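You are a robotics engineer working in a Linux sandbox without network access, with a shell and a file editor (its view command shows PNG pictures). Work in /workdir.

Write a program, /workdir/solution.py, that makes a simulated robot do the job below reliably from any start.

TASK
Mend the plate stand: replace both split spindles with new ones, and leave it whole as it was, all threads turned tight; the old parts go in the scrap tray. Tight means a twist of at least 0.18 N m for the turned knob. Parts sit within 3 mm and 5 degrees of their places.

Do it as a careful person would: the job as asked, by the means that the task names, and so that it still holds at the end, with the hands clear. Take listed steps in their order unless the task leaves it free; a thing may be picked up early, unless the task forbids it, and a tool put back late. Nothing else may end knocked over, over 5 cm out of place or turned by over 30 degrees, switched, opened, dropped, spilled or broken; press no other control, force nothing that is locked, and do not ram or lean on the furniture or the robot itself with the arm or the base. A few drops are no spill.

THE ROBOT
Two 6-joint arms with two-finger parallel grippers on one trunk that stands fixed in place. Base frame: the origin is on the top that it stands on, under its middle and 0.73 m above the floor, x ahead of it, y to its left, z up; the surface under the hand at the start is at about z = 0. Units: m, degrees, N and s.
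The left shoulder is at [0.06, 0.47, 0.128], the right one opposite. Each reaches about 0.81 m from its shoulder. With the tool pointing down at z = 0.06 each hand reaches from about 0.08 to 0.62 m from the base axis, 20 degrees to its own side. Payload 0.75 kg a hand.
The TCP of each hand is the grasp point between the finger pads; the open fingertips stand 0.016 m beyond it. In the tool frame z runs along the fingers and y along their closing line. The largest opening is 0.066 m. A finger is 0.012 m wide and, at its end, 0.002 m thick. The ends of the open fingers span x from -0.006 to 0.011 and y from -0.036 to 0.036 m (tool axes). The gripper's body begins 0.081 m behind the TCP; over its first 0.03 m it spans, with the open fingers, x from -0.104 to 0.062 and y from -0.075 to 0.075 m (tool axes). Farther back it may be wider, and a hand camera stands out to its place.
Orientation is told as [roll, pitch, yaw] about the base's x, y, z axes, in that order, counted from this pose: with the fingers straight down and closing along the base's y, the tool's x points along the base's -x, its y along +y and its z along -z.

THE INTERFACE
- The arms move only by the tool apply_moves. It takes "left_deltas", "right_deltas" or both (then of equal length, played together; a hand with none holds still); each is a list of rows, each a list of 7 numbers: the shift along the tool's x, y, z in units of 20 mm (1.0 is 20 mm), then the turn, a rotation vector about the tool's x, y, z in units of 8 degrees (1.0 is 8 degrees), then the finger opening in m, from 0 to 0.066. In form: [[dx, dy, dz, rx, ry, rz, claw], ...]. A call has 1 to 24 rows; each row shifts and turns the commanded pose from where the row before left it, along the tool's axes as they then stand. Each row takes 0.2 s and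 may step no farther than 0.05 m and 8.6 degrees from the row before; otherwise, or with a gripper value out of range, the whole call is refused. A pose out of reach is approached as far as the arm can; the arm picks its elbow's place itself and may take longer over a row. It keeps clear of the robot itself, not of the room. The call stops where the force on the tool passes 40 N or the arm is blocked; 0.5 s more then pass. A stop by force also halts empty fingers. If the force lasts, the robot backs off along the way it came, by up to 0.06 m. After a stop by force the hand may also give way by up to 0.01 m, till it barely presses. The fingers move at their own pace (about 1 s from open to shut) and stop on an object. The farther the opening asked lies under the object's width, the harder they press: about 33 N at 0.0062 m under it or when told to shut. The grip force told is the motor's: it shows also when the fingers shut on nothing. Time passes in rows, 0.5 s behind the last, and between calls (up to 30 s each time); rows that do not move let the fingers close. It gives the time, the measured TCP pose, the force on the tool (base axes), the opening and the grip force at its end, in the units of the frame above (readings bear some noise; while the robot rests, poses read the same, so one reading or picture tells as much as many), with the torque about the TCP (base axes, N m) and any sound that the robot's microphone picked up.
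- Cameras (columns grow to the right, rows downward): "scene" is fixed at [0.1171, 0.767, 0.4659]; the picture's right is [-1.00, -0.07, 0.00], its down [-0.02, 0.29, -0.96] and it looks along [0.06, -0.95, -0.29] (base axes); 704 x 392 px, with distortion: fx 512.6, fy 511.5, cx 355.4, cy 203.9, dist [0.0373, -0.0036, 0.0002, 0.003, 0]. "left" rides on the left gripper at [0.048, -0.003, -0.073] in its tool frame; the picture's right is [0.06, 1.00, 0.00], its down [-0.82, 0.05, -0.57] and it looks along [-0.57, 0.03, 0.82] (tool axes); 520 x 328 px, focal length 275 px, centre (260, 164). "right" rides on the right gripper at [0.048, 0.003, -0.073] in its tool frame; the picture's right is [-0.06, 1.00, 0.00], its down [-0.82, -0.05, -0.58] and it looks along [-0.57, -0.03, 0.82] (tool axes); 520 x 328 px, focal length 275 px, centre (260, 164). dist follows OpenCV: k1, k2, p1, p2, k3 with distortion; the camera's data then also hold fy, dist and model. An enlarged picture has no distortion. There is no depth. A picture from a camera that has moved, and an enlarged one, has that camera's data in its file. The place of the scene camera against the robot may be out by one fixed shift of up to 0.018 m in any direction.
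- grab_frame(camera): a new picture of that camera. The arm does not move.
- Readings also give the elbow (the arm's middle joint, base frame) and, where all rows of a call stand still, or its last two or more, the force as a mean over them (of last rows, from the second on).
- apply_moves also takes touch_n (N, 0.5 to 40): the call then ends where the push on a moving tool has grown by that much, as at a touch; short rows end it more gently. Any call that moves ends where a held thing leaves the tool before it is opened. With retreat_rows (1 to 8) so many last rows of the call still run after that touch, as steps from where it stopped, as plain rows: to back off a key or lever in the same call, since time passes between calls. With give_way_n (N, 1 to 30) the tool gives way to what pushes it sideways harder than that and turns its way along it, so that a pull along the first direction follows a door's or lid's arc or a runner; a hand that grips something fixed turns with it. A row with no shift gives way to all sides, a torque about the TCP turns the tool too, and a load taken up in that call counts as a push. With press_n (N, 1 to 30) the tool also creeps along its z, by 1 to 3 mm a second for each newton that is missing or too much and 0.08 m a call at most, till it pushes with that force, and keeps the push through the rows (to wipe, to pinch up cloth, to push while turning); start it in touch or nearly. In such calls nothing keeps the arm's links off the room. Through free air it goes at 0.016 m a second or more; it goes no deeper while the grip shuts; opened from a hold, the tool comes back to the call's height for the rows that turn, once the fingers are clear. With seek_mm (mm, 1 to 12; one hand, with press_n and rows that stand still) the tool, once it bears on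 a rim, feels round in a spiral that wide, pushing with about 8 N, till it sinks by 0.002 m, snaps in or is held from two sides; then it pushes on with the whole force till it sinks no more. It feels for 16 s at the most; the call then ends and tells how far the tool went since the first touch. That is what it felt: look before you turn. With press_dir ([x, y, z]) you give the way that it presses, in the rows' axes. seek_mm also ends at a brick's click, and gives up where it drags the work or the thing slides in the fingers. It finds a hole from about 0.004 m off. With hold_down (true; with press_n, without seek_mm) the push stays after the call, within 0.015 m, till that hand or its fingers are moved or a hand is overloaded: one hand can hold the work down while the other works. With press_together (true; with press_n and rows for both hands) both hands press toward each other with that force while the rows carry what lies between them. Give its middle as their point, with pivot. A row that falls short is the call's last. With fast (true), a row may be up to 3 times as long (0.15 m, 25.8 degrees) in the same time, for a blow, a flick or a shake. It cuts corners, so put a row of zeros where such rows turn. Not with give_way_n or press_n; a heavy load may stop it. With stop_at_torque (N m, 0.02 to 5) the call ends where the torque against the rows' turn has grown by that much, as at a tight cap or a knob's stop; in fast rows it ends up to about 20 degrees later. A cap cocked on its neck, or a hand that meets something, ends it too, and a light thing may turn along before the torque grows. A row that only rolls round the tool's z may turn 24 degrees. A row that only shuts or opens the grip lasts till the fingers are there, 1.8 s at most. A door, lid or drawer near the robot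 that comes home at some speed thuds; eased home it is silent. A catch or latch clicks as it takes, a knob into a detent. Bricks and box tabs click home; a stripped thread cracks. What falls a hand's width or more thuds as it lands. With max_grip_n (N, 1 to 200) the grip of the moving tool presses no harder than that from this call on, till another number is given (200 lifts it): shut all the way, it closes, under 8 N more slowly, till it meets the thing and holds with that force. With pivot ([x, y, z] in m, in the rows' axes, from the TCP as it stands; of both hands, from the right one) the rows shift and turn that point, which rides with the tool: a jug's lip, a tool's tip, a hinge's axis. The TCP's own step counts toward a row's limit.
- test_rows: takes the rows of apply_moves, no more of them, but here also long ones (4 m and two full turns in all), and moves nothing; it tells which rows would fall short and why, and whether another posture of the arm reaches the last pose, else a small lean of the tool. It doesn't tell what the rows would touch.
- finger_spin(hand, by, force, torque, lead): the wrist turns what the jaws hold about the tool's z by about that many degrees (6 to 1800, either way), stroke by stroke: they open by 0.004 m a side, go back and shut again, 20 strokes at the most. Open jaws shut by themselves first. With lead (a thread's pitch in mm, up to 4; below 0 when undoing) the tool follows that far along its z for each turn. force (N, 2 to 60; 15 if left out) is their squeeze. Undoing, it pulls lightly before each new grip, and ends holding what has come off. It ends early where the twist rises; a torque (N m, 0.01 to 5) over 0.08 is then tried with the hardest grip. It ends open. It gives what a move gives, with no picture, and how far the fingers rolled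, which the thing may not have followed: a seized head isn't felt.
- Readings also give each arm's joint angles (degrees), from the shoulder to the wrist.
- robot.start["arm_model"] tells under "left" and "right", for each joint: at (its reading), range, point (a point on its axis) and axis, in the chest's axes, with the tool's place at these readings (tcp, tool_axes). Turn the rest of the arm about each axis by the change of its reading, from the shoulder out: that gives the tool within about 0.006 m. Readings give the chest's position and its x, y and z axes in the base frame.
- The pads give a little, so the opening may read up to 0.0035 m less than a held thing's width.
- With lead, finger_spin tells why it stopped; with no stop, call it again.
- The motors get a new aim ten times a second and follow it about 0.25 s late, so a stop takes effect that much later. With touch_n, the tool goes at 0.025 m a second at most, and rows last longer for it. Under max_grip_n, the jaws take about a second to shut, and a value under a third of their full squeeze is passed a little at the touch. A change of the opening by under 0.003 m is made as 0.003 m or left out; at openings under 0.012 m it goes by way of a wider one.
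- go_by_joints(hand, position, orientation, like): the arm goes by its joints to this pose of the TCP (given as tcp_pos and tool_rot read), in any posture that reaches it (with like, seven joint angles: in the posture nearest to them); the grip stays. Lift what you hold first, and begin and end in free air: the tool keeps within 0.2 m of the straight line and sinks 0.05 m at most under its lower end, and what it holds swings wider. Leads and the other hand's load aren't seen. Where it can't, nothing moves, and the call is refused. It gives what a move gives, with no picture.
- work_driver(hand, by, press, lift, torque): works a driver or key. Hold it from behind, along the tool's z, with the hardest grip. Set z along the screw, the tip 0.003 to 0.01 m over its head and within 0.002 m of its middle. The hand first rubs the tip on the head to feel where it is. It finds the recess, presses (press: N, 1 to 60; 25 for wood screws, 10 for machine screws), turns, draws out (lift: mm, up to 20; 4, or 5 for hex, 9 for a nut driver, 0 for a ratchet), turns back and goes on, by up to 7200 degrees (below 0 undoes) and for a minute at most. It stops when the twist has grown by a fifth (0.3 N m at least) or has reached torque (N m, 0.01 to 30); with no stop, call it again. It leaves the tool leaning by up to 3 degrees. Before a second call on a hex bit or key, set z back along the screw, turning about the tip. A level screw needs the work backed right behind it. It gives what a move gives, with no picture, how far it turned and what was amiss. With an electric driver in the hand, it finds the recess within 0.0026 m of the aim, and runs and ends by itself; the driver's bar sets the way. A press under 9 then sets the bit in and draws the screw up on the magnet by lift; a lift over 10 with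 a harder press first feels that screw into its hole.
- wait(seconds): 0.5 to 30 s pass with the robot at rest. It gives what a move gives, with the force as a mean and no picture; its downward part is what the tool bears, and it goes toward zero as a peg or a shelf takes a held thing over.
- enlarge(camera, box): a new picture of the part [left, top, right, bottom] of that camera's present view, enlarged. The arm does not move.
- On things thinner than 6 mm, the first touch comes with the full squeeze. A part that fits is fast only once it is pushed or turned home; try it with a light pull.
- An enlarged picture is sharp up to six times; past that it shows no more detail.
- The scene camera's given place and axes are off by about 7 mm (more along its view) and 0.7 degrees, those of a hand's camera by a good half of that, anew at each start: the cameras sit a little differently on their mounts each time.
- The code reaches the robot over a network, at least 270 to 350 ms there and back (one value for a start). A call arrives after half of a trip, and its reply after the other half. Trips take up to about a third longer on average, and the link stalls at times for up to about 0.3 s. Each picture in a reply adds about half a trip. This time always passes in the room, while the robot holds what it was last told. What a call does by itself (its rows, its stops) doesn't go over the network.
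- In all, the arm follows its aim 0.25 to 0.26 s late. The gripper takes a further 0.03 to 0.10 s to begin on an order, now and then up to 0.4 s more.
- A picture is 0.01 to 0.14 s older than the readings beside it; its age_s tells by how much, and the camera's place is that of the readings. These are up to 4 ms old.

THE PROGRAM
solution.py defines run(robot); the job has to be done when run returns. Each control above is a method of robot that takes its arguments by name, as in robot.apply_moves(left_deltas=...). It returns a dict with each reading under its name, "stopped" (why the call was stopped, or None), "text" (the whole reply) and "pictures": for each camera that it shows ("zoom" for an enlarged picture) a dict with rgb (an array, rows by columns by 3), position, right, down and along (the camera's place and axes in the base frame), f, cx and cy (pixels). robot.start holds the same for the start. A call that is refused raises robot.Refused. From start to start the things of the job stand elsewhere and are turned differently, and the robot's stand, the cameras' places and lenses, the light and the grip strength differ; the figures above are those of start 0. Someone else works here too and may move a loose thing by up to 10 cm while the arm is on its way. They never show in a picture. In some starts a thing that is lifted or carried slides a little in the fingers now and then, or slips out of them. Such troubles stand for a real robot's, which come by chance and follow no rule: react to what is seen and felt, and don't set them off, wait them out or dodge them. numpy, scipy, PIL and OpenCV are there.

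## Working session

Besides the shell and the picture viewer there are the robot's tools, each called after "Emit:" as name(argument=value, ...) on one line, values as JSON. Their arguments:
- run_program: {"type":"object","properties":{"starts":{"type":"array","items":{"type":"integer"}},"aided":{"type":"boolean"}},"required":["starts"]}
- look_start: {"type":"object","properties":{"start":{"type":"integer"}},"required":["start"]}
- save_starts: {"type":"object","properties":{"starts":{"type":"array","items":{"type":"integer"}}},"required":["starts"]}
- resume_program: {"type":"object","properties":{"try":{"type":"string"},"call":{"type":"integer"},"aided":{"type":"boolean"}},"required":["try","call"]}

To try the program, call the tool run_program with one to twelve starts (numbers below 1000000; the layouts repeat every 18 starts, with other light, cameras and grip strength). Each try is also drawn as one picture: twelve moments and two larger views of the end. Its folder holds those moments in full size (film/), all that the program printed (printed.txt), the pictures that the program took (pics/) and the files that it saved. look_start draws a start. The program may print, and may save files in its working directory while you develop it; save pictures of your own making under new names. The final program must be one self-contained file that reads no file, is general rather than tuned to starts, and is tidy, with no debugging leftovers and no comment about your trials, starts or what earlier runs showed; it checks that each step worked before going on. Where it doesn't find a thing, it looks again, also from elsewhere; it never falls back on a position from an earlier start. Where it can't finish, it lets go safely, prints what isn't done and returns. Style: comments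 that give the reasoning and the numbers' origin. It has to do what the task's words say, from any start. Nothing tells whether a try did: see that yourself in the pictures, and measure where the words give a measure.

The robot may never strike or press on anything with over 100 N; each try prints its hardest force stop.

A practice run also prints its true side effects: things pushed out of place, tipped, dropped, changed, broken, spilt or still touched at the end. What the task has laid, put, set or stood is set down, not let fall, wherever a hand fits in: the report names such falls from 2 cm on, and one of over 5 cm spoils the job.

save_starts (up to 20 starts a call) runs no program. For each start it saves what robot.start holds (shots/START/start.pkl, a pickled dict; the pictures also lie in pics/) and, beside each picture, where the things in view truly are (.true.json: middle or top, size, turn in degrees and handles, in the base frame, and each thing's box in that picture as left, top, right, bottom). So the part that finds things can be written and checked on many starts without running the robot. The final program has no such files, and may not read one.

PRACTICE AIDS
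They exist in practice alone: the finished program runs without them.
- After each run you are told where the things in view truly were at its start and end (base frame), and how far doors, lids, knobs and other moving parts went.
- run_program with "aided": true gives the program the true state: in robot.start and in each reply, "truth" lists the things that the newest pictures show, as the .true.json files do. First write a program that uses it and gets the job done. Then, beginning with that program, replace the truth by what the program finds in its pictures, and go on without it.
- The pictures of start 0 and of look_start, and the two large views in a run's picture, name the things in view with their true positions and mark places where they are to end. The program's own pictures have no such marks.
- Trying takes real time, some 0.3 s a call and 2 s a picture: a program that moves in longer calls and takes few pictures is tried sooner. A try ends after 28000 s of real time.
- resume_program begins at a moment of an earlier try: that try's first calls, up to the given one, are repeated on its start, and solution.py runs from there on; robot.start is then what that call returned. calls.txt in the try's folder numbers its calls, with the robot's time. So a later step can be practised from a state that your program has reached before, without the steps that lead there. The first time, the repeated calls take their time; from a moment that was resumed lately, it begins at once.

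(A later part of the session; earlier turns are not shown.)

```bash
cd /workdir/dev; cat src/f_world.py
```

```text
# ---------------------------------------------------------------- the world

ON_TABLE = np.array([1, 1, 0, 0, 0, 1])             # a thing that stands on the table can only slide and turn
NUDGED = spread(0.7, 0.3) * ON_TABLE                # what a touch may do to a light thing on the table
SHIFTED = spread((1, 0.3, 1), (0.7, 3, 0.7))        # and to a thing in the fingers, in the tool's axes
SEATED = spread(0.4, 0.3)                           # the play of a part in its place
WALLS = 0.585                                       # a wall may stand this far to the side, just past a shoulder
GOOD, POOR = 0.4, 0.24                              # scores that bear a pose out, and that speak against it


def seat_at(x, z):
    """A place in the stand's front row."""
    return pose(np.array([x, ROW_Y, z]) * MM)


class World:
    """The robot, its cameras and the things."""

    def __init__(self, robot):
        self.robot, self.filter, self.rng = robot, Filter(), np.random.default_rng(0)
        self.arms = [Arm(self, name) for name in ("left", "right")]
        self.scene = Frame(self.filter, None, camera_pose(robot.start["pictures"]["scene"]), spread(10, 1))
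        self.things, self.tables = [], {}
        self.anchored = set()           # the cameras that have had a good view of the stand
        self.overviews = self.upsets = 0    # looks from above, and how often the stand was not where it should be
        self.floor = 0.27               # until the tall things have been found, all below their tops counts as taken
        self.stand = self.add("plate stand", STAND)
        self.rail = self.add("top rail", RAIL, self.stand, seat_at(0, RAIL_Z))
        self.knobs = [self.add("knob", KNOB, self.stand, seat_at(x, KNOB_Z)) for x in POST_X]
        self.row = [self.add("old spindle", SPINDLE, self.stand, seat_at(x, SEAT_Z)) for x in HOLE_X]
        self.tray, self.block = self.add("scrap tray", TRAY), self.add("spindle block", BLOCK)
        self.spares = [self.add("new spindle", SPINDLE, self.block, pose(np.array(p) * MM)) for p in SPARE_PLACES]
        self.leaflet = self.add("leaflet", LEAFLET)
        self.tally = np.zeros((len(self.row), 2))       # dark and sound wood seen on each spindle of the row
        # The robot's own fixtures as balls: the arms' pedestals, and a pole that leans back from the origin.
        pedestals = [(0.06, y, z, 0.11 - z / 4) for y in (-0.47, 0.47) for z in (0, 0.06, 0.12)]
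        pole = [(0, 0, 0.01, 0.045)] + [(-0.35 * z, 0, z, 0.025) for z in np.arange(0.03, 0.7, 0.03)]
        self.fixtures = np.array(pedestals + pole)
        self.unlearnt = self.filter.save()

    def add(self, name, shape, parent=None, place=None):
        thing = Thing(self.filter, name, **shape)
        self.things.append(thing)
        if parent:
            thing.put(parent, place, SEATED)
            thing.placed = True
        else:
            thing.lost = (0.25, 0, 0), 0.52, np.pi      # anywhere that the arms can get to
        return thing

    @property
    def loose(self):
        """The things that stand on the table or are in a hand."""
        return [t for t in self.things if not isinstance(t.parent, Thing)]

    @property
    def known(self):
        return [t for thing in self.loose if thing.placed for t in self.riders(thing)]

    def riders(self, thing):
        """The thing and all that stands on it."""
        return [thing] + [t for t in self.things if t.parent is thing and t.placed]

    def other(self, arm):
        return self.arms[1 - self.arms.index(arm)]

    def read(self, reply):
        for arm in self.arms:
            arm.read(reply)

    def check_grips(self):
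        for arm in self.arms:
            if arm.held and arm.gap < 0.004:
                thing, arm.held = arm.held, None
                thing.attach(None)
                # A part that had not yet left its seat may have sunk back into it.
                thing.placed = min(t.distance(thing.marks()).min() for t in (self.stand, self.block)) < 1 * MM
                thing.loosen(spread((1, 1, 8), 1))
                thing.lost, thing.fallen = self.around(thing, 0.25), True
                raise Slipped(f"the {thing.name} slipped out of the {arm.name} hand")

    @staticmethod
    def around(thing, reach=0.15):
        """Where to search for a thing that somebody may have moved by 0.1 m. One that isn't round is
        taken to have turned by less than a quarter turn, so that the rail's ends are not mixed up."""
        return thing.lost or ((*thing.middle[:2], yaw_of(thing.T)), reach, np.pi / (2 if len(thing.boxes) else 1))

    def clearance(self, arm, q, gap, load=(), ignore=()):
        """The room around each of the arm's balls at the true joint angles `q`."""
        balls = arm.balls(q, gap, load)
        points, radii = balls[..., :3], balls[..., 3]
        room = points[..., 2] + 2 * MM                  # fingertips may brush the table
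        room -= self.floor * (np.linalg.norm(points - arm.base.p, axis=-1) > 0.25)
        room = np.minimum(room, WALLS - abs(points[..., 1]))
        low, high = points.reshape(-1, 3).min(0) - 0.15, points.reshape(-1, 3).max(0) + 0.15
        for thing in self.known:
            if thing is not arm.held and thing not in ignore:
                corners = apply(thing.T, thing.corners())
                near = ((points > corners.min(0) - 0.1) & (points < corners.max(0) + 0.1)).all(-1)
                room[near] = np.minimum(room[near], thing.distance(points[near]))
        other = self.other(arm)
        obstacles = np.vstack([self.fixtures, other.balls(other.q_true, other.gap) + [0, 0, 0, 0.015]])
        for ball in obstacles[((obstacles[:, :3] > low) & (obstacles[:, :3] < high)).all(1)]:
            room = np.minimum(room, np.linalg.norm(points - ball[:3], axis=-1) - ball[3])
        return room - radii

    # ---- looking

    def view(self, arm=None):
        """A picture from an arm's camera or else the scene camera, taken with both arms at rest."""
        name = arm.name if arm else "scene"
        for each in self.arms:
            each.rest()
        view = View(self.robot.grab_frame(camera=name)["pictures"][name], arm.camera if arm else self.scene)
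        view.balls = np.vstack([self.fixtures] + [a.balls(a.q_true, a.gap) for a in self.arms if a is not arm])
        if arm:
            view.mask_fingers(arm.T, arm.gap)
        view.table = self.tables[name] = view.table_colour(self.known, self.tables.get(name))
        return view

    def calibrate(self, arm):
        """Find the camera's place on an empty hand in free air, until two tries from different places agree."""
        if len(arm.mounts) < 3 or apart(*arm.mounts[-2:])[0] > 1.5 * MM:
            arm.camera.put(arm.tool, arm.mounts[0], MOUNT)
            arm.rest(0)
            shut = self.view(arm)
            arm.rest(OPEN)
            calibrate_camera(self.view(arm), shut, arm.tool, arm.gap, self.rng)
            arm.mounts.append(arm.camera.local)
            LOG('calibrated', arm.name, arm.camera.local[:3, 3] * 1000)

    def fit(self, view, things):
        if things:
            fit_edges(view, [t for thing in things for t in self.riders(thing)], self.known, self.rng)

    def judge(self, view, thing, guessed=False):
        """How well the picture bears out a thing's pose; NaN if too little of it should show.
        One shady corner of the stand has 150 edge points, and says little."""
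        points, fits = view.agreement(self.riders(thing), self.known)
        whole = view.visible(apply(thing.T, thing.core), set(self.known) - {thing}).mean() > 0.7
        if len(fits) < (160 if thing is self.stand else 20 if whole else 45):
            return np.nan
        score = fits.sum() / (len(fits) + 5)
        if thing is self.rail:                          # its long edges match easily; only its ends fix it lengthwise
            ends = fits[abs(apply(inv(thing.T), points)[:, 0]) > thing.hi[0] - 1e-4]
            if len(ends) < 8:
                return np.nan if guessed or thing.lost else 0.8 * score
            return 0.8 * min(score, ends.mean() + 0.15)
        # The tray's edges are rounded, and those of a spindle on the table blur into its gloss and shadow.
        return score * (1.4 if thing is self.tray or thing.thin and not thing.parent else 1)

    def examine(self, view):
        """Take a picture in. Until a camera has seen the stand, its errors are too large for the plainer
        things: they would fit in wrong places and mislead it."""
        things, stand, trusted = self.loose, self.stand, not self.stand.lost
        if view.camera not in self.anchored:
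            before = self.filter.save()
            self.refine(view, [stand])
            if stand.lost:
                return
            if not self.judge(view, stand) > (GOOD + POOR) / 2:
                self.filter.restore(before)
                return
            self.anchored.add(view.camera)
            things.remove(stand)
        for thing in (self.tray, self.leaflet):         # their shapes are too rough to bear on the cameras
            thing.loosen(NUDGED)
        self.refine(view, things)
        self.upsets += bool(trusted and stand.lost)
        for counts, spindle in zip(self.tally, self.row):
            if spindle.parent is stand and not stand.lost and view.table is not None:
                counts += view.paints_on(spindle, self.known)[:, [DARK, WOOD]].sum(0)

    def refine(self, view, things):
        """Fit the things to a picture. What doesn't show where it should is left out of that, and other
        poses are tried for it."""
        before, trusted = self.filter.save(), [t for t in things if t.placed and not t.lost]
        self.fit(view, trusted)
        doubtful = [t for t in things if t.lost or t.placed and self.judge(view, t) < GOOD]
        if set(doubtful) & set(trusted):
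            self.filter.restore(before)
            self.fit(view, [t for t in trusted if t not in doubtful])
        for thing in doubtful:
            if thing.parent and thing.parent is view.camera.parent:
                # A hand's own camera sees what it holds end-on, where a wrong guess may fit best.
                before = self.filter.save()
                self.fit(view, [thing])
                if self.judge(view, thing) < POOR:
                    self.filter.restore(before)
            else:
                self.reconsider(view, thing)

    def trials(self, view, thing):
        """Fit a thing from several guesses. Gives a score and the filter's state for each."""
        before, placed, results = self.filter.save(), thing.placed, []
        others = [t for t in self.known if t not in self.riders(thing)]

        def attempt(bonus):
            self.fit(view, [thing])
            score = self.judge(view, thing, guessed=bonus == 0)
            if bonus == 0:                              # a pose from a search must have the paint too
                paints = np.concatenate([view.paints_on(t, others)[:, t.paint] for t in self.riders(thing)])
                score *= min(1, paints.sum() / (0.65 * len(paints) + 0.5))
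            if score == score and not (bonus < 0 and thing.marks()[:, 2].min() < -3 * MM):
                results.append((score + bonus, score, self.filter.save()))
            self.filter.restore(before)

        thing.placed = True
        if placed:
            attempt(0.02 if thing.lost else 0.08)
            for times in (2, 5):
                if thing.parent:
                    thing.loosen(times * SHIFTED, thing.parent.T)
                else:
                    thing.loosen(times * spread(2, 1) * ON_TABLE)
                attempt(0.02)
            if thing.fallen:                            # it may lie on something, or lean on it
                thing.loosen(spread(8, 6))
                attempt(-0.04)
        if thing is self.rail and thing.parent and view.table is not None:     # it may be held off its middle
            for shift in np.arange(-98, 99, 14) * MM:
                thing.local = thing.local @ pose(shift * X)
                thing.loosen(spread((6, 0, 0), 0), thing.T)
                attempt(0)
        if not thing.parent and view.table is not None and (thing.lost or max(results, default=[1])[0] < GOOD + 0.08):
            for T, rest in search(view, self.riders(thing), others, *self.around(thing), self.rng):
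                thing.put(view.camera, inv(view.camera.T) @ T, spread(5, 3))
                thing.attach(None)
                thing.lay(rest)
                attempt(0)
        thing.placed = placed
        return [result[1:] for result in sorted(results, key=lambda r: -r[0])]

    def reconsider(self, view, thing):
        """Take the best of the trials. A new place on the table counts once a second picture bears it
        out; till then it is kept apart from all else that is known."""
        before, marks = self.filter.save(), thing.marks()
        trials = self.trials(view, thing)
        if not trials:
            return
        score, state = trials[0]
        self.filter.restore(state)
        T, jump = thing.T, np.linalg.norm(thing.marks()[:, None] - marks, axis=2).min(1).max()
        # A rail that has moved a little sideways may have moved far lengthwise, unseen.
        same = thing.parent or thing.placed and jump < (0.07 if thing.lost else 0.004 if thing is self.rail else 0.02)
        LOG('reconsider', thing.name, bool(thing.lost), np.array([t[0] for t in trials]), jump)
        if same and score > (GOOD if thing.lost and not thing.parent else POOR):
            thing.lost = None
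            return
        self.filter.restore(before)
        if score > GOOD or np.isfinite(self.judge(view, thing)):
            thing.lost = self.around(thing)
        if score > GOOD:
            thing.put(None, T, spread(15, 4) * ON_TABLE)
            thing.placed = True

    def look(self, arm=None, *needed):
        """Take a picture in. The `needed` things, or what they stand on, must turn out to be in place."""
        view = self.view(arm)
        self.examine(view)
        for thing in needed:
            if thing.lost or isinstance(thing.parent, Thing) and thing.parent.lost:
                raise Trouble(f"the {thing.name} is not where it was")
        return view

    def vantages(self, arm, targets, distance, elevation, count):
        """Free tool poses from which the arm's camera faces one of the targets, within the given ranges
        of distance (m) and elevation (degrees). Each comes with an empty view from there."""
        n, rng, other = 12000, self.rng, self.other(arm)
        bearing = turn(2, rng.uniform(-np.pi, np.pi, n)) @ turn(1, -rng.uniform(*elevation, n) * DEG)
        # The target goes above the picture's middle, where the fingers leave most free.
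        R = (bearing @ turn(1, -np.pi / 2) @ turn(2, rng.uniform(-np.pi, np.pi, n))
             @ turn(1, rng.normal(0, 8 * DEG, n)) @ turn(0, rng.uniform(-21 * DEG, 0, n)))
        cameras = pose(rng.choice(targets, n) + bearing[..., 0] * rng.uniform(*distance, (n, 1)), R)
        tools = cameras @ inv(arm.camera.local)
        free = np.flatnonzero(arm.slack(arm.solve(tools)) > 3 * DEG)[:10 * count]
        free = free[arm.room(tools[free], arm.grip, arm.load()).min(1) > 0.025][:count]
        view = View(dict(rgb=np.zeros((328, 520, 3), np.uint8), f=275, cx=260, cy=164), arm.camera)
        view.mask_fingers(arm.T, arm.grip)
        view.balls = np.vstack([self.fixtures, other.balls(other.q_true, other.gap)])
        for k in free:
            view.T = cameras[k]
            yield tools[k], view

    def overlook(self, arm, targets, farthest):
        """Look down on as many of the targets as will go into one picture, from above all that stands."""
        self.other(arm).withdraw()
        arm.rest(0 if arm.held else OPEN)
        known, top = self.known, []
        for T, view in self.vantages(arm, targets, (0.3, farthest), (45, 90), 250):
            near = np.linalg.norm(targets - view.T[:3, 3], axis=1) < farthest + 0.05
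            top.append(((view.visible(targets, []) & near).mean() - (T[2, 3] < 0.26), T, view.T))
        if not top:
            raise Trouble(f"the {arm.name} hand finds no place to look from")
        top = sorted(top, key=lambda o: -o[0])[:25]
        scores = []
        for score, T, view.T in top:
            scores.append(score + view.visible(targets, known).mean())
        arm.travel(top[np.argmax(scores)][1])
        self.overviews += 1
        if not arm.held:
            self.calibrate(arm)
        return self.look(arm)

    def unlearn(self):
        """Drop all that was learnt of the arms and cameras, and doubt where the things are."""
        places = [(thing, thing.parent, thing.local) for thing in self.things]
        self.filter.restore(self.unlearnt)
        for thing, parent, local in places:
            thing.put(parent, local, SEATED if parent else spread(15, 4) * ON_TABLE)
            thing.lost = None if parent else self.around(thing)
        self.anchored, self.overviews, self.upsets = set(), 0, 0
        for arm in self.arms:
            del arm.mounts[1:]
        LOG('UNLEARN')

    def seek(self):
        """Look about, from one place after another, until nothing is lost. The errors of the arms
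        and cameras are known well enough after two such looks with each hand."""
        spots = np.mgrid[-28:78:2, -52:53:2, 2:3].reshape(3, -1).T * 0.01
        unseen, hands = np.ones(len(spots)), [arm for arm in self.arms if not arm.held]
        for attempt in range(12):
            # If the stand seems to move again and again, a wrong match has more likely misled the filter.
            if self.upsets >= 2 and len(hands) == 2:
                self.unlearn()
            lost = [t for t in self.loose if t.lost and not t.parent]
            if self.overviews >= 4 and not lost and all(arm.camera in self.anchored for arm in hands):
                break
            targets = []
            for thing in lost:
                if attempt == 6 and len(thing.boxes):       # a large thing is not mistaken, so try farther off
                    thing.lost = thing.lost[0], 0.52, np.pi if thing is self.stand else thing.lost[2]
                centre, reach, _ = thing.lost
                interest = unseen * np.exp(-((spots[:, :2] - centre[:2])**2).sum(1) / (0.6 * reach)**2)
                targets.append(self.rng.choice(spots, 25 if thing.placed else 60, p=interest / interest.sum()))
            for thing in [t for t in (*lost, self.stand) if t.placed]:      # the stand tells where the camera is
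                around = self.rng.choice(thing.marks(), 80 if thing.lost else 30)
                targets.append(around + unit(around - thing.middle) * 0.005)
            small = any(not len(t.boxes) for t in lost)
            view = self.overlook(hands[attempt % len(hands)], np.vstack(targets), 0.4 if small else 0.6)
            unseen[view.visible(spots, self.known)] *= 0.3
            if attempt % 4 == 0:
                self.look()
        self.leaflet.lost = None                        # it is only to be kept clear of, as far as it was seen

    def first_look(self):
        for arm in self.arms:
            self.calibrate(arm)
        self.look()

    def check_found(self):
        for thing in (self.stand, self.block, self.tray):
            if thing.lost:
                raise Trouble(f"the {thing.name} was not found")
        self.floor = 0
```

```bash
cd /workdir/dev; cat src/g_job.py
```

```text
# ------------------------------------------------------------------ the job

def grasps(height, tilts, depth=3, offset=2):
    """Tool poses in a thing's frame, closing along its y on the point `height` mm up its z, which lies
    `depth` mm beyond the TCP. The pads' middle is 2 mm along the tool's x from the TCP."""
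    return tool_pose(height * MM * Z, 0, np.array(tilts) * DEG) @ pose((-offset * MM, 0, -depth * MM))


class Handling:
    """How a part is taken: its width there, its equal poses, the holds on it and a liking for each
    (in m of room). Steep holds are liked best, as they leave most room and a clear view. The `makeshift`
    ones are for a part that has come to lie where no other hold gets at it."""

    def __init__(self, width, twins, holds, makeshift=()):
        self.width, self.twins, self.holds = width, twins, np.concatenate([*holds, *makeshift])
        self.gap = width + 0.016                        # 8 mm a side to come down with
        self.liking = -angle(self.holds[:, :3, 2], -Z) * 3 * MM
        self.liking[sum(map(len, holds)):] -= 0.1


BOTH_WAYS = flat(0, 0, np.array([0, np.pi]))
KNOB_GRASP = grasps(20, [0], offset=0)              # on the axis, or turning it would swing the stand round
TURNING = Handling(0.029, spins(np.eye(4)), [KNOB_GRASP], [grasps(20, [*range(-135, 0, 15), *range(15, 136, 15)], 6)])
RAIL_HOLDS = Handling(0.026, np.eye(4)[None], [way @ grasps(17, range(-45, 46, 5)) for way in BOTH_WAYS],
                      [way @ pose(x * MM * X) @ grasps(17, range(-45, 46, 15))
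                       for x in (-70, -35, 35, 70) for way in BOTH_WAYS])
STANDING = Handling(0.013, spins(np.eye(4)), [grasps(128, range(-85, 86, 5))])
# A spindle on the table can be taken at either end, with the very fingertips.
FALLEN = Handling(0.013, spins(np.array([np.eye(4), pose(148 * MM * Z, turn(0, np.pi))]), 2),
                  [grasps(128, [*range(-85, -34, 5), *range(35, 86, 5)], 12, 3.5)],
                  [grasps(z, [*range(-135, -44, 15), *range(45, 136, 15)], 12, 3.5) for z in (74, 100, 128)])
# The thread, found by trial: 1 mm a turn, and it lets go of a knob 6 mm above the rail.
PITCH, THREAD, STROKE = 1 * MM, 6 * MM, 270 * DEG
TIGHT = 0.18                                        # N m, from the task
MAKESHIFT, BARRED = -0.05, -0.5                     # a lower score means a makeshift hold, or none at all


class Job:
    def __init__(self, world):
        self.world, self.arms, self.stand = world, world.arms, world.stand
        self.sights = []                # the lines of sight from which the present part has been watched
        self.home = None                # where the stand stood at first
        self.failures = 0               # how often the present step has failed
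        self.laid = set()               # the spindles that have been let go in the tray
        self.holes = []                 # the places in the row that hold split spindles

    # ---- planning

    def merit(self, arm, tools, gap, ignore=()):
        """How well the arm can work at these tool poses and come down to them, in m of room; -1 if not at
        all. A stretched elbow or wrist turns the motors' scatter into millimetres, so it counts against.
        After failures it makes do with less room, since the balls that stand for a finger are ample."""
        q, least = np.nan_to_num(arm.solve(tools)), np.array([1.5 - 0.6 * self.failures, 4]) * MM
        room = arm.room(tools, gap, ignore=ignore)
        free = (room > least).all(-1)
        room[free] = np.minimum(room[free], arm.room(raised(tools[free], 0.06), gap, ignore=ignore))
        stretch = np.maximum(0, 80 - q[..., 2] / DEG)**2 / 400 + np.maximum(0, 35 - q[..., 4] / DEG)**2 / 200
        return np.where((room > least).all(-1), np.minimum(room, (0.008, 0.025)) @ (0.7, 0.35) - stretch * MM, -1)

    def handling(self, thing, T):
        if thing is self.world.rail:
            return RAIL_HOLDS
        if thing in self.world.knobs:
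            return TURNING
        return STANDING if T[2, 2] > 0.7 else FALLEN

    def choose(self, thing, T, goals, liking=0):
        """The score, arm, twin and hold that do best both on the thing at the pose T and at one of the
        goals, each of which may come with a liking. The score is below BARRED if nothing will do."""
        how, options = self.handling(thing, T), []
        for arm in self.arms:
            here = self.merit(arm, T @ how.twins @ how.holds[:, None], how.gap, [thing])
            there, able = np.full(len(here), -1.0), here.max(1) > -1
            there[able] = (self.merit(arm, goals @ how.holds[able, None], how.gap, [thing]) + liking).max(1, initial=-1)
            score = np.minimum(here.max(1), there) + 0.15 * (here.max(1) + there) + how.liking
            k = score.argmax()
            options.append((score[k], arm, how.twins[here[k].argmax()], how.holds[k]))
        return max(options, key=lambda o: o[0])

    def merits_held(self, arm, goals):
        return self.merit(arm, goals @ inv(arm.held.local), arm.gap + 0.016, [arm.held])

    def best_goal(self, arm, goals, liking=0):
        """Of equal goals for what the arm holds, the one that suits it best."""
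        score = self.merits_held(arm, goals) + liking
        if score.max(initial=-1) < BARRED:
            raise Trouble(f"the {arm.name} hand cannot take the {arm.held.name} where it has to go")
        return goals[score.argmax()]

    def elbow_room(self, thing, poses):
        """How far a thing on the table would be from all else at each of the poses."""
        world, cell = self.world, 0.005
        grid = np.mgrid[-30:150, -120:120, 3:4].reshape(3, -1).T * cell
        room = np.min([np.linalg.norm(grid - ball[:3], axis=1) - ball[3] for ball in world.fixtures if ball[2] < 0.1]
                      + [other.distance(grid, solid=True) for other in world.known
                         if other is not thing and other.parent is None], 0).reshape(180, 240)
        spots = thing.footprint() @ np.swapaxes(poses[:, :2, :3], 1, 2) + poses[:, None, :2, 3]
        spots = np.round(spots / cell).astype(int)
        return room[np.clip(spots[..., 0] + 30, 0, 179), np.clip(spots[..., 1] + 120, 0, 239)].min(1)

    def free_places(self, thing, arm=None, rest=None):
        """Places in front of the robot to set a part down, with a liking for those that are well clear, near,
        and not at the inner edge of the arms' reach. If an arm holds the part, only those that it gets to."""
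        x, y, yaw = self.world.rng.uniform((0.1, -0.38, -np.pi), (0.38, 0.38, np.pi), (4000, 3)).T
        poses = flat(x, y, yaw) @ (thing.rests[0] if rest is None else rest)
        if arm:
            poses = poses[arm.slack(arm.solve(poses @ inv(thing.local))) > 2 * DEG]
        room = self.elbow_room(thing, poses)
        liking = 0.25 * np.minimum(room, 0.075) - 0.02 * np.linalg.norm(poses[:, :2, 3] - thing.p[:2], axis=1)
        liking -= 0.1 * np.maximum(0, 0.2 - poses[:, 0, 3])
        keep = np.argsort(-liking if arm else -np.minimum(room, 0.025), kind="stable")[:400]
        keep = keep[room[keep] > 0.012]
        return poses[keep], liking[keep]

    # ---- handling

    def approach(self, arm, thing, grasp, gap):
        """Come down on a thing with open fingers, looking twice on the way."""
        arm.rest(gap)
        arm.travel(raised(thing.T @ grasp, 0.06))
        self.world.look(arm, thing)
        arm.line(raised(thing.T @ grasp, 0.034))
        self.world.look(arm, thing)
        arm.line(thing.T @ grasp, step=0.008)
        arm.settle(thing.T @ grasp, 0.9 * MM, tries=4)

    def close_on(self, arm, thing, width):
        arm.rest(0)
        if not width - 0.0055 < arm.gap < width + 0.002:            # the pads give by up to 3.5 mm
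            raise Trouble(f"the fingers missed the {thing.name}")

    def take_up(self, arm, thing):
        """Lift what the fingers have closed on, clear of any tenon or stud."""
        under = thing.parent
        thing.attach(arm.tool)
        arm.held = thing
        thing.loosen(spread(1, 1.5), arm.T)
        arm.line(raised(arm.T, 0.045 if thing is self.world.rail else 0.03), step=0.006)
        if under:
            under.loosen(NUDGED)

    def fetch(self, thing, goals, liking=0, relays=2):
        """Pick a thing up so that it can be taken to one of the goals. Returns the arm that has it.
        If no one good hold will do, it goes by way of a better place on the table. If no hold at all takes it
        there, as with a knob that has fallen over and points the wrong way, it is first turned as it lies.
        So that a failure is not just repeated, every second try is content with a makeshift hold,
        and every third takes a fresh grip."""
        for arm in self.arms:
            if arm.held is thing and not thing.lost and self.failures % 3 < 2:
                if self.merits_held(arm, goals).max() > BARRED:
                    return arm
        for arm in self.arms:
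            if arm.held:
                self.set_down(arm)
            arm.withdraw()
        if thing.lost:
            raise Trouble(f"the {thing.name} is not to be found")
        choosy = relays == 2 and self.failures % 2 == 0
        if choosy and self.choose(thing, thing.T, goals, liking)[0] < MAKESHIFT:
            self.make_way(thing)
        how, (score, arm, twin, hold) = self.handling(thing, thing.T), self.choose(thing, thing.T, goals, liking)
        if relays and score < (MAKESHIFT if choosy else BARRED):
            places = self.free_places(thing, rest=thing.rests[0 if relays == 2 else -1])[0][:60]
            scores = np.array([self.choose(thing, T, goals)[0] for T in places])
            better = scores > max(score - MAKESHIFT, BARRED)
            places, scores = places[better], scores[better]
            if len(places):
                self.set_down(self.fetch(thing, places, scores, relays - 1), places, scores)
                return self.fetch(thing, goals, liking, relays=0)
        if score < BARRED:
            raise Trouble(f"no hand can take the {thing.name} where it has to go")
        thing.attach(thing.parent, twin)
        self.approach(arm, thing, hold, how.gap)
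        self.close_on(arm, thing, how.width)
        self.take_up(arm, thing)
        return arm

    def make_way(self, thing):
        """Move the knobs that lie on the table so near a thing that they may keep the fingers from it."""
        for knob in self.world.knobs:
            if knob is not thing and not knob.parent and thing.distance(knob.middle) < 0.06:
                arm = self.fetch(knob, self.free_places(knob)[0], relays=0)
                self.set_down(arm)
                arm.withdraw()

    def carry(self, arm, goal, height, *needed):
        """Bring what the arm holds to `height` above the goal, and see how it lies in the fingers."""
        arm.travel(raised(goal, height) @ inv(arm.held.local))
        arm.held.loosen(SHIFTED, arm.T)
        self.world.look(arm, *needed)

    def release(self, arm, parent, local, sigma):
        thing, arm.held = arm.held, None
        thing.put(parent, local, sigma)
        thing.lost, thing.fallen = None, False
        arm.rest(arm.gap + 0.016)
        arm.line(raised(arm.T, 0.045), step=0.012)

    def set_down(self, arm, places=None, liking=0):
        """Put what the arm holds on a free part of the table, or on one of the given places. A spindle
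        that is held too steeply to be laid flat is let go as low as the hand gets."""
        thing = arm.held
        if places is None:
            for rest in [lying(6.5, 74, slope) for slope in (0, 15, 30, 45)] if thing.thin else thing.rests:
                places, liking = self.free_places(thing, arm, rest)
                if self.merits_held(arm, places).max(initial=-1) > BARRED:
                    break
            else:
                raise Trouble(f"no room on the table for the {thing.name}")
        goal = self.best_goal(arm, places, liking)
        self.carry(arm, goal, 0.04)
        if self.elbow_room(thing, goal[None])[0] < 0.004:
            raise Trouble(f"the place for the {thing.name} has been taken")
        arm.line(raised(goal, 3 * MM) @ inv(thing.local), step=0.01)
        arm.line(raised(goal, -2 * MM) @ inv(thing.local), step=0.003, touching=True)
        place = flat(0, 0, yaw_of(thing.T)) @ thing.rests[(thing.rests[:, 2, :3] @ goal[2, :3]).argmax()]
        place[:2, 3] = thing.p[:2]
        self.release(arm, None, place, spread(2, 1) * ON_TABLE)
        self.world.look(arm, thing)

    def watch(self, arm, spots, anew=False):
        """Look at what the arm holds and the `spots` where it is to enter: from the side with the other
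        hand's camera, then with its own. Best is a clear view along the fingers' closing line, about which
        the thing may have swung. Another side is taken if asked, or if the pictures don't bear it out."""
        world, other, thing = self.world, self.world.other(arm), arm.held
        ring = turn(2, np.arange(6))[:, None, :, 0] * 0.008 + np.outer((2 * MM, 0.012), Z)
        ring = (spots[:, None, None] + ring).reshape(-1, 3)
        for _ in range(3):
            if anew or not self.sights:
                other.rest(OPEN)
                options, target = [], spots.mean(0) + 0.015 * Z
                points, rest = np.vstack([ring, apply(thing.T, thing.core)]), set(world.known) - {thing}
                for T, view in world.vantages(other, [target], (0.14, 0.36), (8, 60), 200):
                    sight, distance = unit(target - view.T[:3, 3]), np.linalg.norm(target - view.T[:3, 3])
                    near, far = np.split(view.visible(points, rest), [len(ring)])
                    score = 2.5 * near.mean() + far.mean() + 0.8 * abs(sight @ arm.T[:3, 1])
                    score -= 1.5 * distance + 0.5 * abs(sight[2])
                    options.append((score - sum(0.7 * max(0, sight @ old)**4 for old in self.sights), T, sight))
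                if options:
                    _, T, sight = max(options, key=lambda o: o[0])
                    LOG('vantage', len(options), _, sight, abs(sight @ arm.T[:3, 1]))
                    self.sights.append(sight)
                    other.travel(T)
            thing.loosen(SHIFTED, arm.T)
            score = world.judge(world.look(other if self.sights else None, self.stand), thing)
            LOG('side', score)
            world.look(arm, self.stand)
            if score > GOOD:
                return
            anew = True
        if thing.lost:
            raise Trouble(f"it cannot be made out how the {thing.name} lies in the fingers")

    def fit_on(self, arm, seat, entry, mates, depth=0):
        """Lower what the arm holds until its `mates` (points in its frame) have gone into or over theirs,
        which they meet `entry` above the seat (a pose on the stand), then push it on down to `depth`.
        A landing scatters by about 1 mm and the fits take 1.4 mm, so it may need a few."""
        thing, bias = arm.held, np.zeros(3)
< truncated lines 261-385 >
... 0.8, 0.6)])
            self.slide_stand(goals[np.minimum(self.elbow_room(self.stand, goals), 0.004).argmax()])

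    # ---- the knobs

    def stroke_start(self, arm, knob, way):
        """The tool's pose in the knob's frame from which a whole stroke can be made in that sense."""
        holds = inv(knob.T) @ spins(pose(knob.p), 72) @ KNOB_GRASP
        q = arm.solve(knob.T @ holds)
        if np.isnan(q).all():
            raise Trouble(f"the {arm.name} hand cannot reach the knob")
        return holds[np.nanargmin(abs(q[:, 5] + way * STROKE / 2))]

    def knob_height(self, knob):
        return (inv(self.stand.T) @ knob.T)[2, 3] - KNOB_Z * MM

    def grip_knob(self, end, way):
        """Close a hand on a knob that sits on its stud. Returns the arm."""
        self.bring_in_reach()
        knob, arm = self.world.knobs[end], self.arms[self.knob_slack(self.stand.T, end).argmax()]
        self.world.other(arm).withdraw()
        self.approach(arm, knob, self.stroke_start(arm, knob, way), TURNING.gap)
        self.close_on(arm, knob, TURNING.width)
        return arm

    def regrip(self, arm, end, way, turned):
        """Let go, turn back and close on the knob again. The stand wanders with each stroke, so look.
        Returns the knob's height above the rail as seen."""
        knob = self.world.knobs[end]
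        height = np.clip(self.knob_height(knob) - PITCH * turned / (2 * np.pi), 0, THREAD)
        knob.put(self.stand, raised(seat_at(POST_X[end], KNOB_Z), height), spread((0.3, 0.3, 0.7), 0.5))
        self.stand.loosen(spread(2.5, 1) * ON_TABLE, knob.T)
        arm.rest(OPEN)                                      # wide, so as not to catch a knob that has wandered
        arm.roll(-way * STROKE / 2 - arm.q_true[5])
        self.world.look(arm, knob)
        goal = knob.T @ self.stroke_start(arm, knob, way)
        LOG('regrip', self.knob_height(knob) * 1000, (arm.T[:3, 3] - goal[:3, 3]) * 1000, arm.torque[2])
        arm.settle(pose(goal[:3, 3], goal[:3, :3] @ turn(2, arm.q_true[5] - arm.solve(goal)[5])), 1.2 * MM, tries=3)
        self.close_on(arm, knob, TURNING.width)
        return self.knob_height(knob)

    def unscrew(self, end):
        """Eight strokes free a knob. It is lifted two strokes later, once it has been seen to rise."""
        knob = self.world.knobs[end]
        if knob.parent is self.stand:
            arm = self.grip_knob(end, -1)
            for stroke in range(18):
                start = arm.q[5]
                # A knob takes under 0.3 N m; at 0.6 the whole stand turns. The stop comes late, so begin slowly.
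                if not arm.roll(-STROKE, (23 if stroke else 6) * DEG, stop_at_torque=0.45):
                    arm.roll(start - arm.q[5])
                    self.stand.loosen(spread(5, 5) * ON_TABLE, knob.T)
                    self.world.upsets += 1
                    raise Trouble("a knob does not turn")
                if self.regrip(arm, end, -1, -STROKE) > THREAD - PITCH and stroke >= 8:
                    break
            else:
                raise Trouble("a knob does not come up its thread")
            arm.roll(-STROKE)
            self.stand.loosen(spread(2.5, 1) * ON_TABLE, knob.T)
            self.take_up(arm, knob)
            self.world.look(arm, self.stand)
        self.put_aside(knob)

    def put_aside(self, thing):
        """See to it that a part lies on the table, where it is in nobody's way."""
        if thing.lost and not thing.parent:
            raise Trouble(f"the {thing.name} is not to be found")
        if thing.parent or self.elbow_room(thing, thing.T[None])[0] < -0.02:
            holder = next((arm for arm in self.arms if arm.held is thing), None)
            self.set_down(holder or self.fetch(thing, self.free_places(thing)[0], relays=0))

    def screw_on(self, end):
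        """A knob may swing in the fingers as it is set on its stud, and a slanting hand would hit the rail
        as it turns. So the knob is let go there and taken anew from straight above."""
        knob = self.world.knobs[end]
        if knob.parent is not self.stand:
            if not knob.parent:
                self.bring_in_reach()
            self.put_in(knob, seat_at(POST_X[end], KNOB_Z), (STUD_Z - KNOB_Z) * MM, THREAD)
        arm = self.grip_knob(end, 1)
        self.run_down(arm, end)
        twist = self.tighten(arm, end)
        arm.rest(TURNING.gap)
        arm.line(raised(arm.T, 0.05))
        self.stand.loosen(spread(2.5, 1) * ON_TABLE, knob.T)
        self.world.look(arm, knob)
        if twist < TIGHT + 0.02:
            raise Trouble("a knob is not tight")

    def run_down(self, arm, end):
        """Turn a knob until the twist rises and it is seen on the rail. A seated knob is seen up to
        1.2 mm too high. The stop comes late and the pads may then ride off the knob, so the last strokes
        are slower. If it binds higher up it may be cocked, and is turned back."""
        for _ in range(20):
            arm.line(raised(arm.T, -2 * MM), touching=True)
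            start, height = arm.q[5], self.knob_height(self.world.knobs[end])
            free = arm.roll(STROKE, (23 if height > 2 * MM else 11.5) * DEG, stop_at_torque=0.12)
            if not free and height > 3.5 * MM:
                arm.roll(start - arm.q[5])
            if self.regrip(arm, end, 1, arm.q[5] - start) < 1.8 * MM and not free:
                return
        raise Trouble("a knob does not run down its thread")

    def tighten(self, arm, end):
        """Turn on in small steps, and return the twist reached. The wrist's own friction shows in the
        reading, so it is first measured with open fingers. One reading scatters by 0.04 N m, so it goes by
        the mean of three. The fingers slip at about 0.33 N m, which the thread bears."""
        def twists(count):
            for _ in range(count):
                arm.roll(4 * DEG)
                LOG('twist', arm.torque[2])
                yield arm.torque[2]

        arm.rest(TURNING.gap)
        idle = np.mean(list(twists(6))[1:])
        self.close_on(arm, self.world.knobs[end], TURNING.width)
        arm.line(raised(arm.T, -2 * MM), touching=True)
        readings = []
        for twist in twists(25):
            readings.append(twist - idle)
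            if np.sum(readings[-3:]) / 3 > TIGHT + 0.09:
                break
        LOG('tight', idle, np.array(readings))
        return np.convolve(readings, np.ones(3) / 3).max()

    # ---- the rail and the spindles

    def replace_rail(self):
        rail, seat = self.world.rail, seat_at(0, RAIL_Z)
        if rail.parent is not self.stand:
            arm = self.fetch(rail, (self.stand.T @ seat)[None])
            self.fit_on(arm, seat, (STUD_Z - RAIL_Z) * MM, np.outer(POST_X, X) * MM)
            self.release(arm, self.stand, seat, SEATED)

    def find_split(self):
        """The split spindles are dark and cracked where the others show sound wood."""
        world = self.world
        for attempt in range(5):
            dark = (world.tally[:, 0] + 1) / (world.tally.sum(1) + 2)
            order = np.argsort(dark)
            if dark[order[1]] < 0.3 and dark[order[2]] > 0.55:
                self.holes = sorted(order[2:])
                for hole in self.holes:
                    world.row[hole].paint = DARK
                return
            world.overlook(self.arms[attempt % 2], np.vstack([apply(t.T, t.core) + 0.008 * self.stand.T[:3, :3] @ -Y
                                                              for t in world.row]), 0.45)
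        raise Trouble("it is not clear which spindles are split")

    def tray_cover(self):
        """How wide a strip of the tray's red floor is covered. One spindle covers 13 mm, or half of that
        where it lies under a wall."""
        world, tray = self.world, self.world.tray
        floor = np.mgrid[-36:37, -50:51:10, 11:12].reshape(3, -1).T * MM
        arms = sorted(self.arms, key=lambda a: np.linalg.norm(a.base.p - tray.p))
        for attempt in range(4):
            view = world.overlook(arms[attempt // 3], apply(tray.T, floor[::7] * [1, 1.8, 1]), 0.45)
            points = apply(tray.T, floor)
            shown = view.visible(points, world.known)
            if shown.mean() > 0.85 and not tray.lost and view.table is not None:
                red = (view.colours(view.pixels(points[shown]) + 0.5) - view.table)[:, 0]
                LOG('cover', shown.mean(), (red < 0.35 * np.quantile(red, 0.8)).mean() * 73)
                return (red < 0.35 * np.quantile(red, 0.8)).mean() * 73 * MM
        raise Trouble("the inside of the scrap tray cannot be seen")

    def scrap(self, number):
        """Lay a spindle in the tray: its far end on the floor, on the free side, the held end a little above."""
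        world, tray, spindle = self.world, self.world.tray, self.world.row[self.holes[number]]
        inside = [t for t in world.row if t.parent is tray and t is not spindle]
        sought = spindle.lost and not spindle.parent        # it has been searched for on the table in vain
        if spindle.parent is not tray and not sought:
            sides = [-np.sign(inside[0].local[0, 3]) or 1] if inside else (-1, 1)
            options = list(itertools.product(sides, (-1, 1), (0, 9), (7, 13, 19)))
            poses = np.array([flat(side * 0.014, -way * 0.076, way * (90 + side * skew) * DEG) @ lying(11, 0, slope)
                              for side, way, skew, slope in options])
            liking = np.array([-0.1 * skew - 0.03 * (slope - 7)**2 for _, _, skew, slope in options]) * MM
            arm = self.fetch(spindle, spins(tray.T @ poses, 12), np.repeat(liking, 12))
            goal = inv(tray.T) @ self.best_goal(arm, spins(tray.T @ poses), np.repeat(liking, 48))
            self.carry(arm, tray.T @ goal, 0.05, tray)
            arm.line(tray.T @ goal @ inv(spindle.local), step=0.008)
            self.release(arm, tray, goal, SEATED)
            self.laid.add(spindle)
            tray.loosen(NUDGED)
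        # One spindle may hide the other. So it also counts if it was let go in the tray and lies nowhere around.
        spindle.placed = False
        if self.tray_cover() < (4 + 14 * number) * MM and not (sought and spindle in self.laid):
            spindle.attach(None)
            spindle.lost = world.around(spindle, 0.25)
            raise Trouble("an old spindle is not in the scrap tray")
        spindle.attach(tray)
        spindle.lost = None

    def pairing(self, spares, seats):
        """The score of putting these spindles into these seats in turn; the first narrows the way for the second."""
        saved, scores = self.world.filter.save(), []
        for spindle, seat in zip(spares, seats):
            scores.append(self.choose(spindle, spindle.T, spins(self.stand.T @ seat))[0])
            spindle.put(self.stand, seat, SEATED)
        self.world.filter.restore(saved)
        return min(scores) + 0.1 * sum(scores)

    def insert(self, number):
        world = self.world
        spares = [t for t in world.spares if t.parent is not self.stand]
        if len(spares) < 2 - number:
            return
        seats = [seat_at(HOLE_X[hole], SEAT_Z) for hole in self.holes]
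        seats = [seat for seat in seats if all(apart(t.local, seat)[0] > 0.01 for t in world.spares if t not in spares)]
        begun = [t for t in spares if t.parent is not world.block]
        for arm in self.arms:
            if not arm.held:
                arm.withdraw()
        spares, seats = max(itertools.product(itertools.permutations(begun or spares), itertools.permutations(seats)),
                            key=lambda option: self.pairing(*option))
        self.put_in(spares[0], seats[0], (BASE_Z - SEAT_Z) * MM)

    # ---- the whole

    def begin(self):
        self.world.check_found()
        self.home = self.stand.T

    def steps(self):
        """The job in its order: what each step is called, the step, and its arguments."""
        def both(name, step):
            return [(name.format(which), step, number) for number, which in enumerate(("first", "second"))]

        return [("find the stand, the new spindles and the scrap tray", self.begin),
                *both("unscrew the {} knob", self.unscrew),
                ("lift the top rail off", self.put_aside, self.world.rail),
                ("tell the split spindles from the sound ones", self.find_split),
                *both("lay the {} split spindle in the scrap tray", self.scrap),
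                *both("put the {} new spindle in", self.insert),
                ("put the top rail back", self.replace_rail),
                *both("screw the {} knob on tight", self.screw_on),
                ("slide the stand back, if it was moved", self.slide_back)]

    def back_off(self):
        """After a mishap: open empty fingers, and lift each low hand clear of what it was at."""
        for arm in self.arms:
                if not arm.held:
                    arm.rest(max(arm.grip, min(arm.gap + 0.016, OPEN)))
                above = raised(arm.T, 0.05)
                if arm.T[2, 3] < 0.26 and arm.room(above, arm.gap, ignore=self.world.things).min() > -0.01:
                    arm.line(above, step=0.008, touching=True)

    def persist(self, step, *args):
        """Each step can be begun again from whatever state it was left in."""
        self.failures = 0
        while True:
            try:
                self.world.seek()
                if self.stand.lost:
                    raise Trouble("the plate stand is not to be found")
                return step(*args)
            except Trouble as trouble:
                LOG('TROUBLE', step.__name__, trouble)
                self.back_off()
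                self.failures += 1
                if self.failures == 7:
                    raise
                print(f"Trying again: {trouble}.")

    def leave(self):
        """End with empty hands, out of the way. What can't be set down is let go as low as the hand gets."""
        for arm in self.arms:
            for _ in range(3):
                    if arm.held:
                        self.set_down(arm)
                    arm.withdraw()
                    break
                self.back_off()
            if arm.held:
                    arm.line(raised(arm.T, -arm.held.marks()[:, 2].min()), step=0.005, touching=True, touch_n=8)
                    self.release(arm, None, arm.held.T, SEATED)


def run(robot):
    job = Job(World(robot))
    todo = job.steps()
    try:
        job.world.first_look()
        while todo:
            LOG('STEP', todo[0][0])
            job.persist(*todo[0][1:])
            todo.pop(0)
    except Exception as trouble:        # whatever it was, the hands are still to let go safely
        print(f"Stopped: {trouble}. Not done: " + "; ".join(step[0] for step in todo) + ".")
    job.leave()
```

```bash
cd /workdir/dev; export OPENBLAS_NUM_THREADS=1; diff <(sed -n '/def judge/,/def examine/p' core_057.py) <(sed -n '/def judge/,/def examine/p' core.py); cat t83.py; cat t84.py; sed -n 255,390p src/g_job.py
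```

```text
1,2c1,3
<     def judge(self, view, thing):
<         """How well the picture bears out a thing's pose; NaN if too little of it should show."""
---
>     def judge(self, view, thing, guessed=False):
>         """How well the picture bears out a thing's pose; NaN if too little of it should show.
>         One shady corner of the stand has 150 edge points, and says little."""
5c6
<         if len(fits) < (20 if whole else 45):
---
>         if len(fits) < (160 if thing is self.stand else 20 if whole else 45):
8c9
<         if thing is self.rail:                          # only its end faces tell how far along it lies
---
>         if thing is self.rail:                          # its long edges match easily; only its ends fix it lengthwise
10c11,13
<             return min(score, ends.mean() + 0.15) if len(ends) >= 8 else np.nan if thing.lost else score
---
>             if len(ends) < 8:
>                 return np.nan if guessed or thing.lost else 0.8 * score
>             return 0.8 * min(score, ends.mean() + 0.15)
from dv import *
import sys
run=sys.argv[1]
ims=[]
for n in map(int,sys.argv[2:]):
    w,_,m=load(f'/workdir/runs/{run}/v{n:04d}.gz'); v=m['view']; t0=time.time(); old=w.rail.local.copy()
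    print('---',n,'table',v.table is not None); w.examine(v); print('rail',w.judge(v,w.rail),bool(w.rail.lost),(inv(old)@w.rail.local)[:3,3]*1000,'stand',bool(w.stand.lost),'%.1fs'%(time.time()-t0))
    ims.append(overlay(w,v,str(n),1.2))
sheet(ims,'/workdir/pics/s.jpg',3,.8)
"""each saved view through the present examine: where does the outcome differ from the run's?"""
from dv import *
import sys
builtins.LOG=lambda *a:None
for run in sys.argv[1:]:
    fs=sorted(glob.glob(f'/workdir/runs/{run}/v*.gz')); log=open(f'/workdir/runs/{run}/log.txt').read()
    for f,g in zip(fs,fs[1:]):
        w,n,m=load(f); v=m['view']
        held=w.rail.parent is not None and w.rail.parent is not w.stand
        if not(held or f'#{n} reconsider' in log or w.stand.lost or v.camera not in w.anchored or (w.rail.parent is None and n%2)): continue
        w2,n2,_=load(g); old=w.rail.local.copy(); w.examine(v); d=[]
        for a,b in zip(w.things,w2.things):
            if bool(a.lost)!=bool(b.lost) and a is not w.leaflet: d.append(f'{a.name} lost now {bool(a.lost)}')
        if len(w.anchored)!=len(w2.anchored): d.append(f'anchored {len(w.anchored)} was {len(w2.anchored)}')
        if held and apart(old,w.rail.local)[0]>.004: d.append(f'rail shift {apart(old,w.rail.local)[0]*1000:.0f}')
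        if d: print(run,n,d,flush=True)

    def fit_on(self, arm, seat, entry, mates, depth=0):
        """Lower what the arm holds until its `mates` (points in its frame) have gone into or over theirs,
        which they meet `entry` above the seat (a pose on the stand), then push it on down to `depth`.
        A landing scatters by about 1 mm and the fits take 1.4 mm, so it may need a few."""
        thing, bias = arm.held, np.zeros(3)
        points = np.r_[mates, mates, [(thing.lo + thing.hi) / 2]]

        def over(height, aside=0 * Z, yaw=0):
            return pose(height * Z - bias + aside) @ self.stand.T @ seat @ flat(0, 0, yaw) @ inv(thing.local)

        def offsets():
            return apply(thing.T, mates) - apply(self.stand.T @ seat, mates)

        def watch(anew=False):
            self.watch(arm, apply(self.stand.T @ seat, mates + entry * Z), anew)

        self.sights = []
        self.carry(arm, self.stand.T @ seat, entry + 0.025, self.stand)
        for attempt in range(9):
            if arm.room(over(entry), arm.gap, ignore=[thing]).min() < -2 * MM:
                raise Trouble(f"the {thing.name} has swung too far in the fingers")
            arm.line(over(entry + 6 * MM))
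            watch(attempt in (2, 4, 7))
            if apart(arm.T, over(entry + 6 * MM))[0] > 0.015:   # it lies quite otherwise than was thought: look again
                continue
            # After three misses the pictures may mislead a little, so points around are tried as well.
            aside = turn(2, 2.4 * attempt) @ X * MM * (attempt > 2)
            arm.settle(over(entry + 2.5 * MM, aside), 0.6 * MM, apply(thing.local, points))
            before = offsets()
            arm.line(over(entry - 1 * MM, aside), touching=True)
            bias[:2] += 0.3 * (offsets() - before).mean(0)[:2]
            LOG('land', attempt, before.ravel() * 1000, offsets().ravel() * 1000)
            arm.line(over(entry - 5.5 * MM, aside), step=0.002, touching=True)
            self.stand.loosen(NUDGED)
            LOG('down', offsets().ravel() * 1000)
            if offsets()[:, 2].max() < entry - 2.5 * MM:        # the hand sank; did the thing, or only swing?
                watch()
                LOG('seen', offsets().ravel() * 1000)
                if offsets()[:, 2].max() < entry - 2.5 * MM and np.linalg.norm(offsets()[:, :2], axis=1).max() < 4 * MM:
                    break
            arm.line(raised(arm.T, 8 * MM), touching=True)
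        else:
            raise Trouble(f"the {thing.name} does not go into its place")
        bias[:], stuck = 0, False
        for attempt in range(12):
            height = offsets()[:, 2].max()
            if height < depth + 2 * MM:
                return
            if stuck:                                           # on a ledge: rub it to and fro across the middle
                for k, side in itertools.product(range(3), (1, -1)):
                    across = turn(2, (attempt / 2 + k) * np.pi / 3) @ X * 2 * MM * side
                    arm.line(over(max(height - 3 * MM, depth), across, 0.6 * DEG * side * (k > 0)), touching=True)
            arm.line(over(max(height - 7 * MM, depth - 1.5 * MM)), step=0.003, touching=True)
            self.stand.loosen(NUDGED)
            watch()
            stuck = offsets()[:, 2].max() > height - 2.5 * MM
            LOG('push', offsets().ravel() * 1000, stuck)
        raise Trouble(f"the {thing.name} does not go all the way down")

    def put_in(self, thing, seat, entry, depth=0):
        """Fetch a round part and leave it in its seat, turned about its axis as suits the arm."""
        arm = self.fetch(thing, spins(self.stand.T @ seat))
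        seat = inv(self.stand.T) @ self.best_goal(arm, spins(self.stand.T @ seat))
        self.fit_on(arm, seat, entry, np.zeros((1, 3)), depth)
        self.release(arm, self.stand, raised(seat, depth), SEATED)

    # ---- the stand

    def knob_slack(self, stand, end, play=0):
        """For each arm, how far its joints keep from their limits on the way straight down to a knob, which
        may be off its place by `play`, for a stack of poses of the stand."""
        p = (stand @ seat_at(POST_X[end], KNOB_Z) @ KNOB_GRASP[0])[..., :3, 3]
        spots = [p + off for off in itertools.product((-play, play), (-play, play), (0, 0.06 + THREAD))]
        return np.array([[arm.slack(arm.solve(tool_pose(spot, heading(spot - arm.base.p)))) for arm in self.arms]
                         for spot in spots]).min(0)

    def slide_stand(self, goal):
        """Draw the stand along by its back rail, at the end that has farther to go."""
        stand, start = self.stand, self.stand.T
        along = flat(np.linspace(-110, 110, 11) * MM, 45.2 * MM, 0)
        holds = (along[:, None, None] @ BOTH_WAYS[:, None] @ grasps(110, range(-30, 31, 10))).reshape(-1, 4, 4)
        way = np.linalg.norm((goal @ holds - start @ holds)[:, :3, 3], axis=1)
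        liking = 0.02 * way / way.max() - 0.005 * angle(holds[:, :3, 2], -Z)
        options = []
        for arm in self.arms:
            arm.withdraw()
        for arm in self.arms:
            ends = np.minimum(self.merit(arm, start @ holds, 0.04),
                              self.merit(arm, goal @ holds, 0.04, self.world.riders(stand)))
            ends[abs(arm.solve(start @ holds) - arm.solve(goal @ holds))[:, 5] > np.pi] = -1    # the wrist would wrap
            options.append(((ends + liking).max(), arm, holds[(ends + liking).argmax()]))
        score, arm, grasp = max(options, key=lambda o: o[0])
        if score < BARRED:
            raise Trouble("no hand can slide the plate stand")
        self.approach(arm, stand, grasp, 0.04)
        self.close_on(arm, stand, 0.024)
        arm.line(raised(goal @ grasp, 1 * MM), step=0.005, touching=True)
        arm.rest(0.044)
        stand.put(None, goal, spread(6, 3) * ON_TABLE)
        arm.line(raised(arm.T, 0.06))
        self.world.look(arm)
        self.world.seek()

    def bring_in_reach(self):
        """A knob close to the trunk, or far out, can't be turned from straight above. Then slide the stand,
        as little as will do. The work makes it wander by some millimetres; each failure asks for more play."""
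        play = (7 + 1.5 * self.failures) * MM
        for _ in range(4):
            stand = self.stand.T
            if all(self.knob_slack(stand, end, play).max() > 0 for end in (0, 1)):
                return
            x, y, yaw = self.world.rng.normal(size=(3, 8000)) * [[0.04], [0.025], [12 * DEG]]
            poses = flat(stand[0, 3] + x, stand[1, 3] + y, yaw_of(stand) + yaw)
            slack = np.min([self.knob_slack(poses, end, play + 8 * MM).max(0) for end in (0, 1)], 0)
            feet = sum(np.linalg.norm(((poses - stand) @ [foot * MM, 0, 0, 1]), axis=1) for foot in POST_X)
            crowded = np.maximum(0, 0.03 - self.elbow_room(self.stand, poses))
            cost = feet + 3 * crowded + 2 * np.maximum(0, -slack)
            LOG('slide', x[cost.argmin()], y[cost.argmin()], yaw[cost.argmin()] / DEG, cost.min(), feet[cost.argmin()])
            self.slide_stand(poses[cost.argmin()])
        raise Trouble("a knob stays out of reach")

    def slide_back(self):
        """Put the stand back if it, or a spindle in it, is two thirds of the way to the task's 5 cm or 30 degrees."""
        spots = np.array([(0, 0, 0)] + [(x, ROW_Y, 0) for x in HOLE_X]) * MM
        for _ in range(3):
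            distance = np.linalg.norm(apply(self.stand.T, spots) - apply(self.home, spots), axis=1).max()
            LOG('slid', distance, apart(self.stand.T, self.home)[1] / DEG)
            if distance < 0.033 and apart(self.stand.T, self.home)[1] < 20 * DEG:
                return
            goals = np.array([between(self.stand.T, self.home, share) for share in (1, 0.8, 0.6)])
            self.slide_stand(goals[np.minimum(self.elbow_room(self.stand, goals), 0.004).argmax()])

    # ---- the knobs

    def stroke_start(self, arm, knob, way):
```

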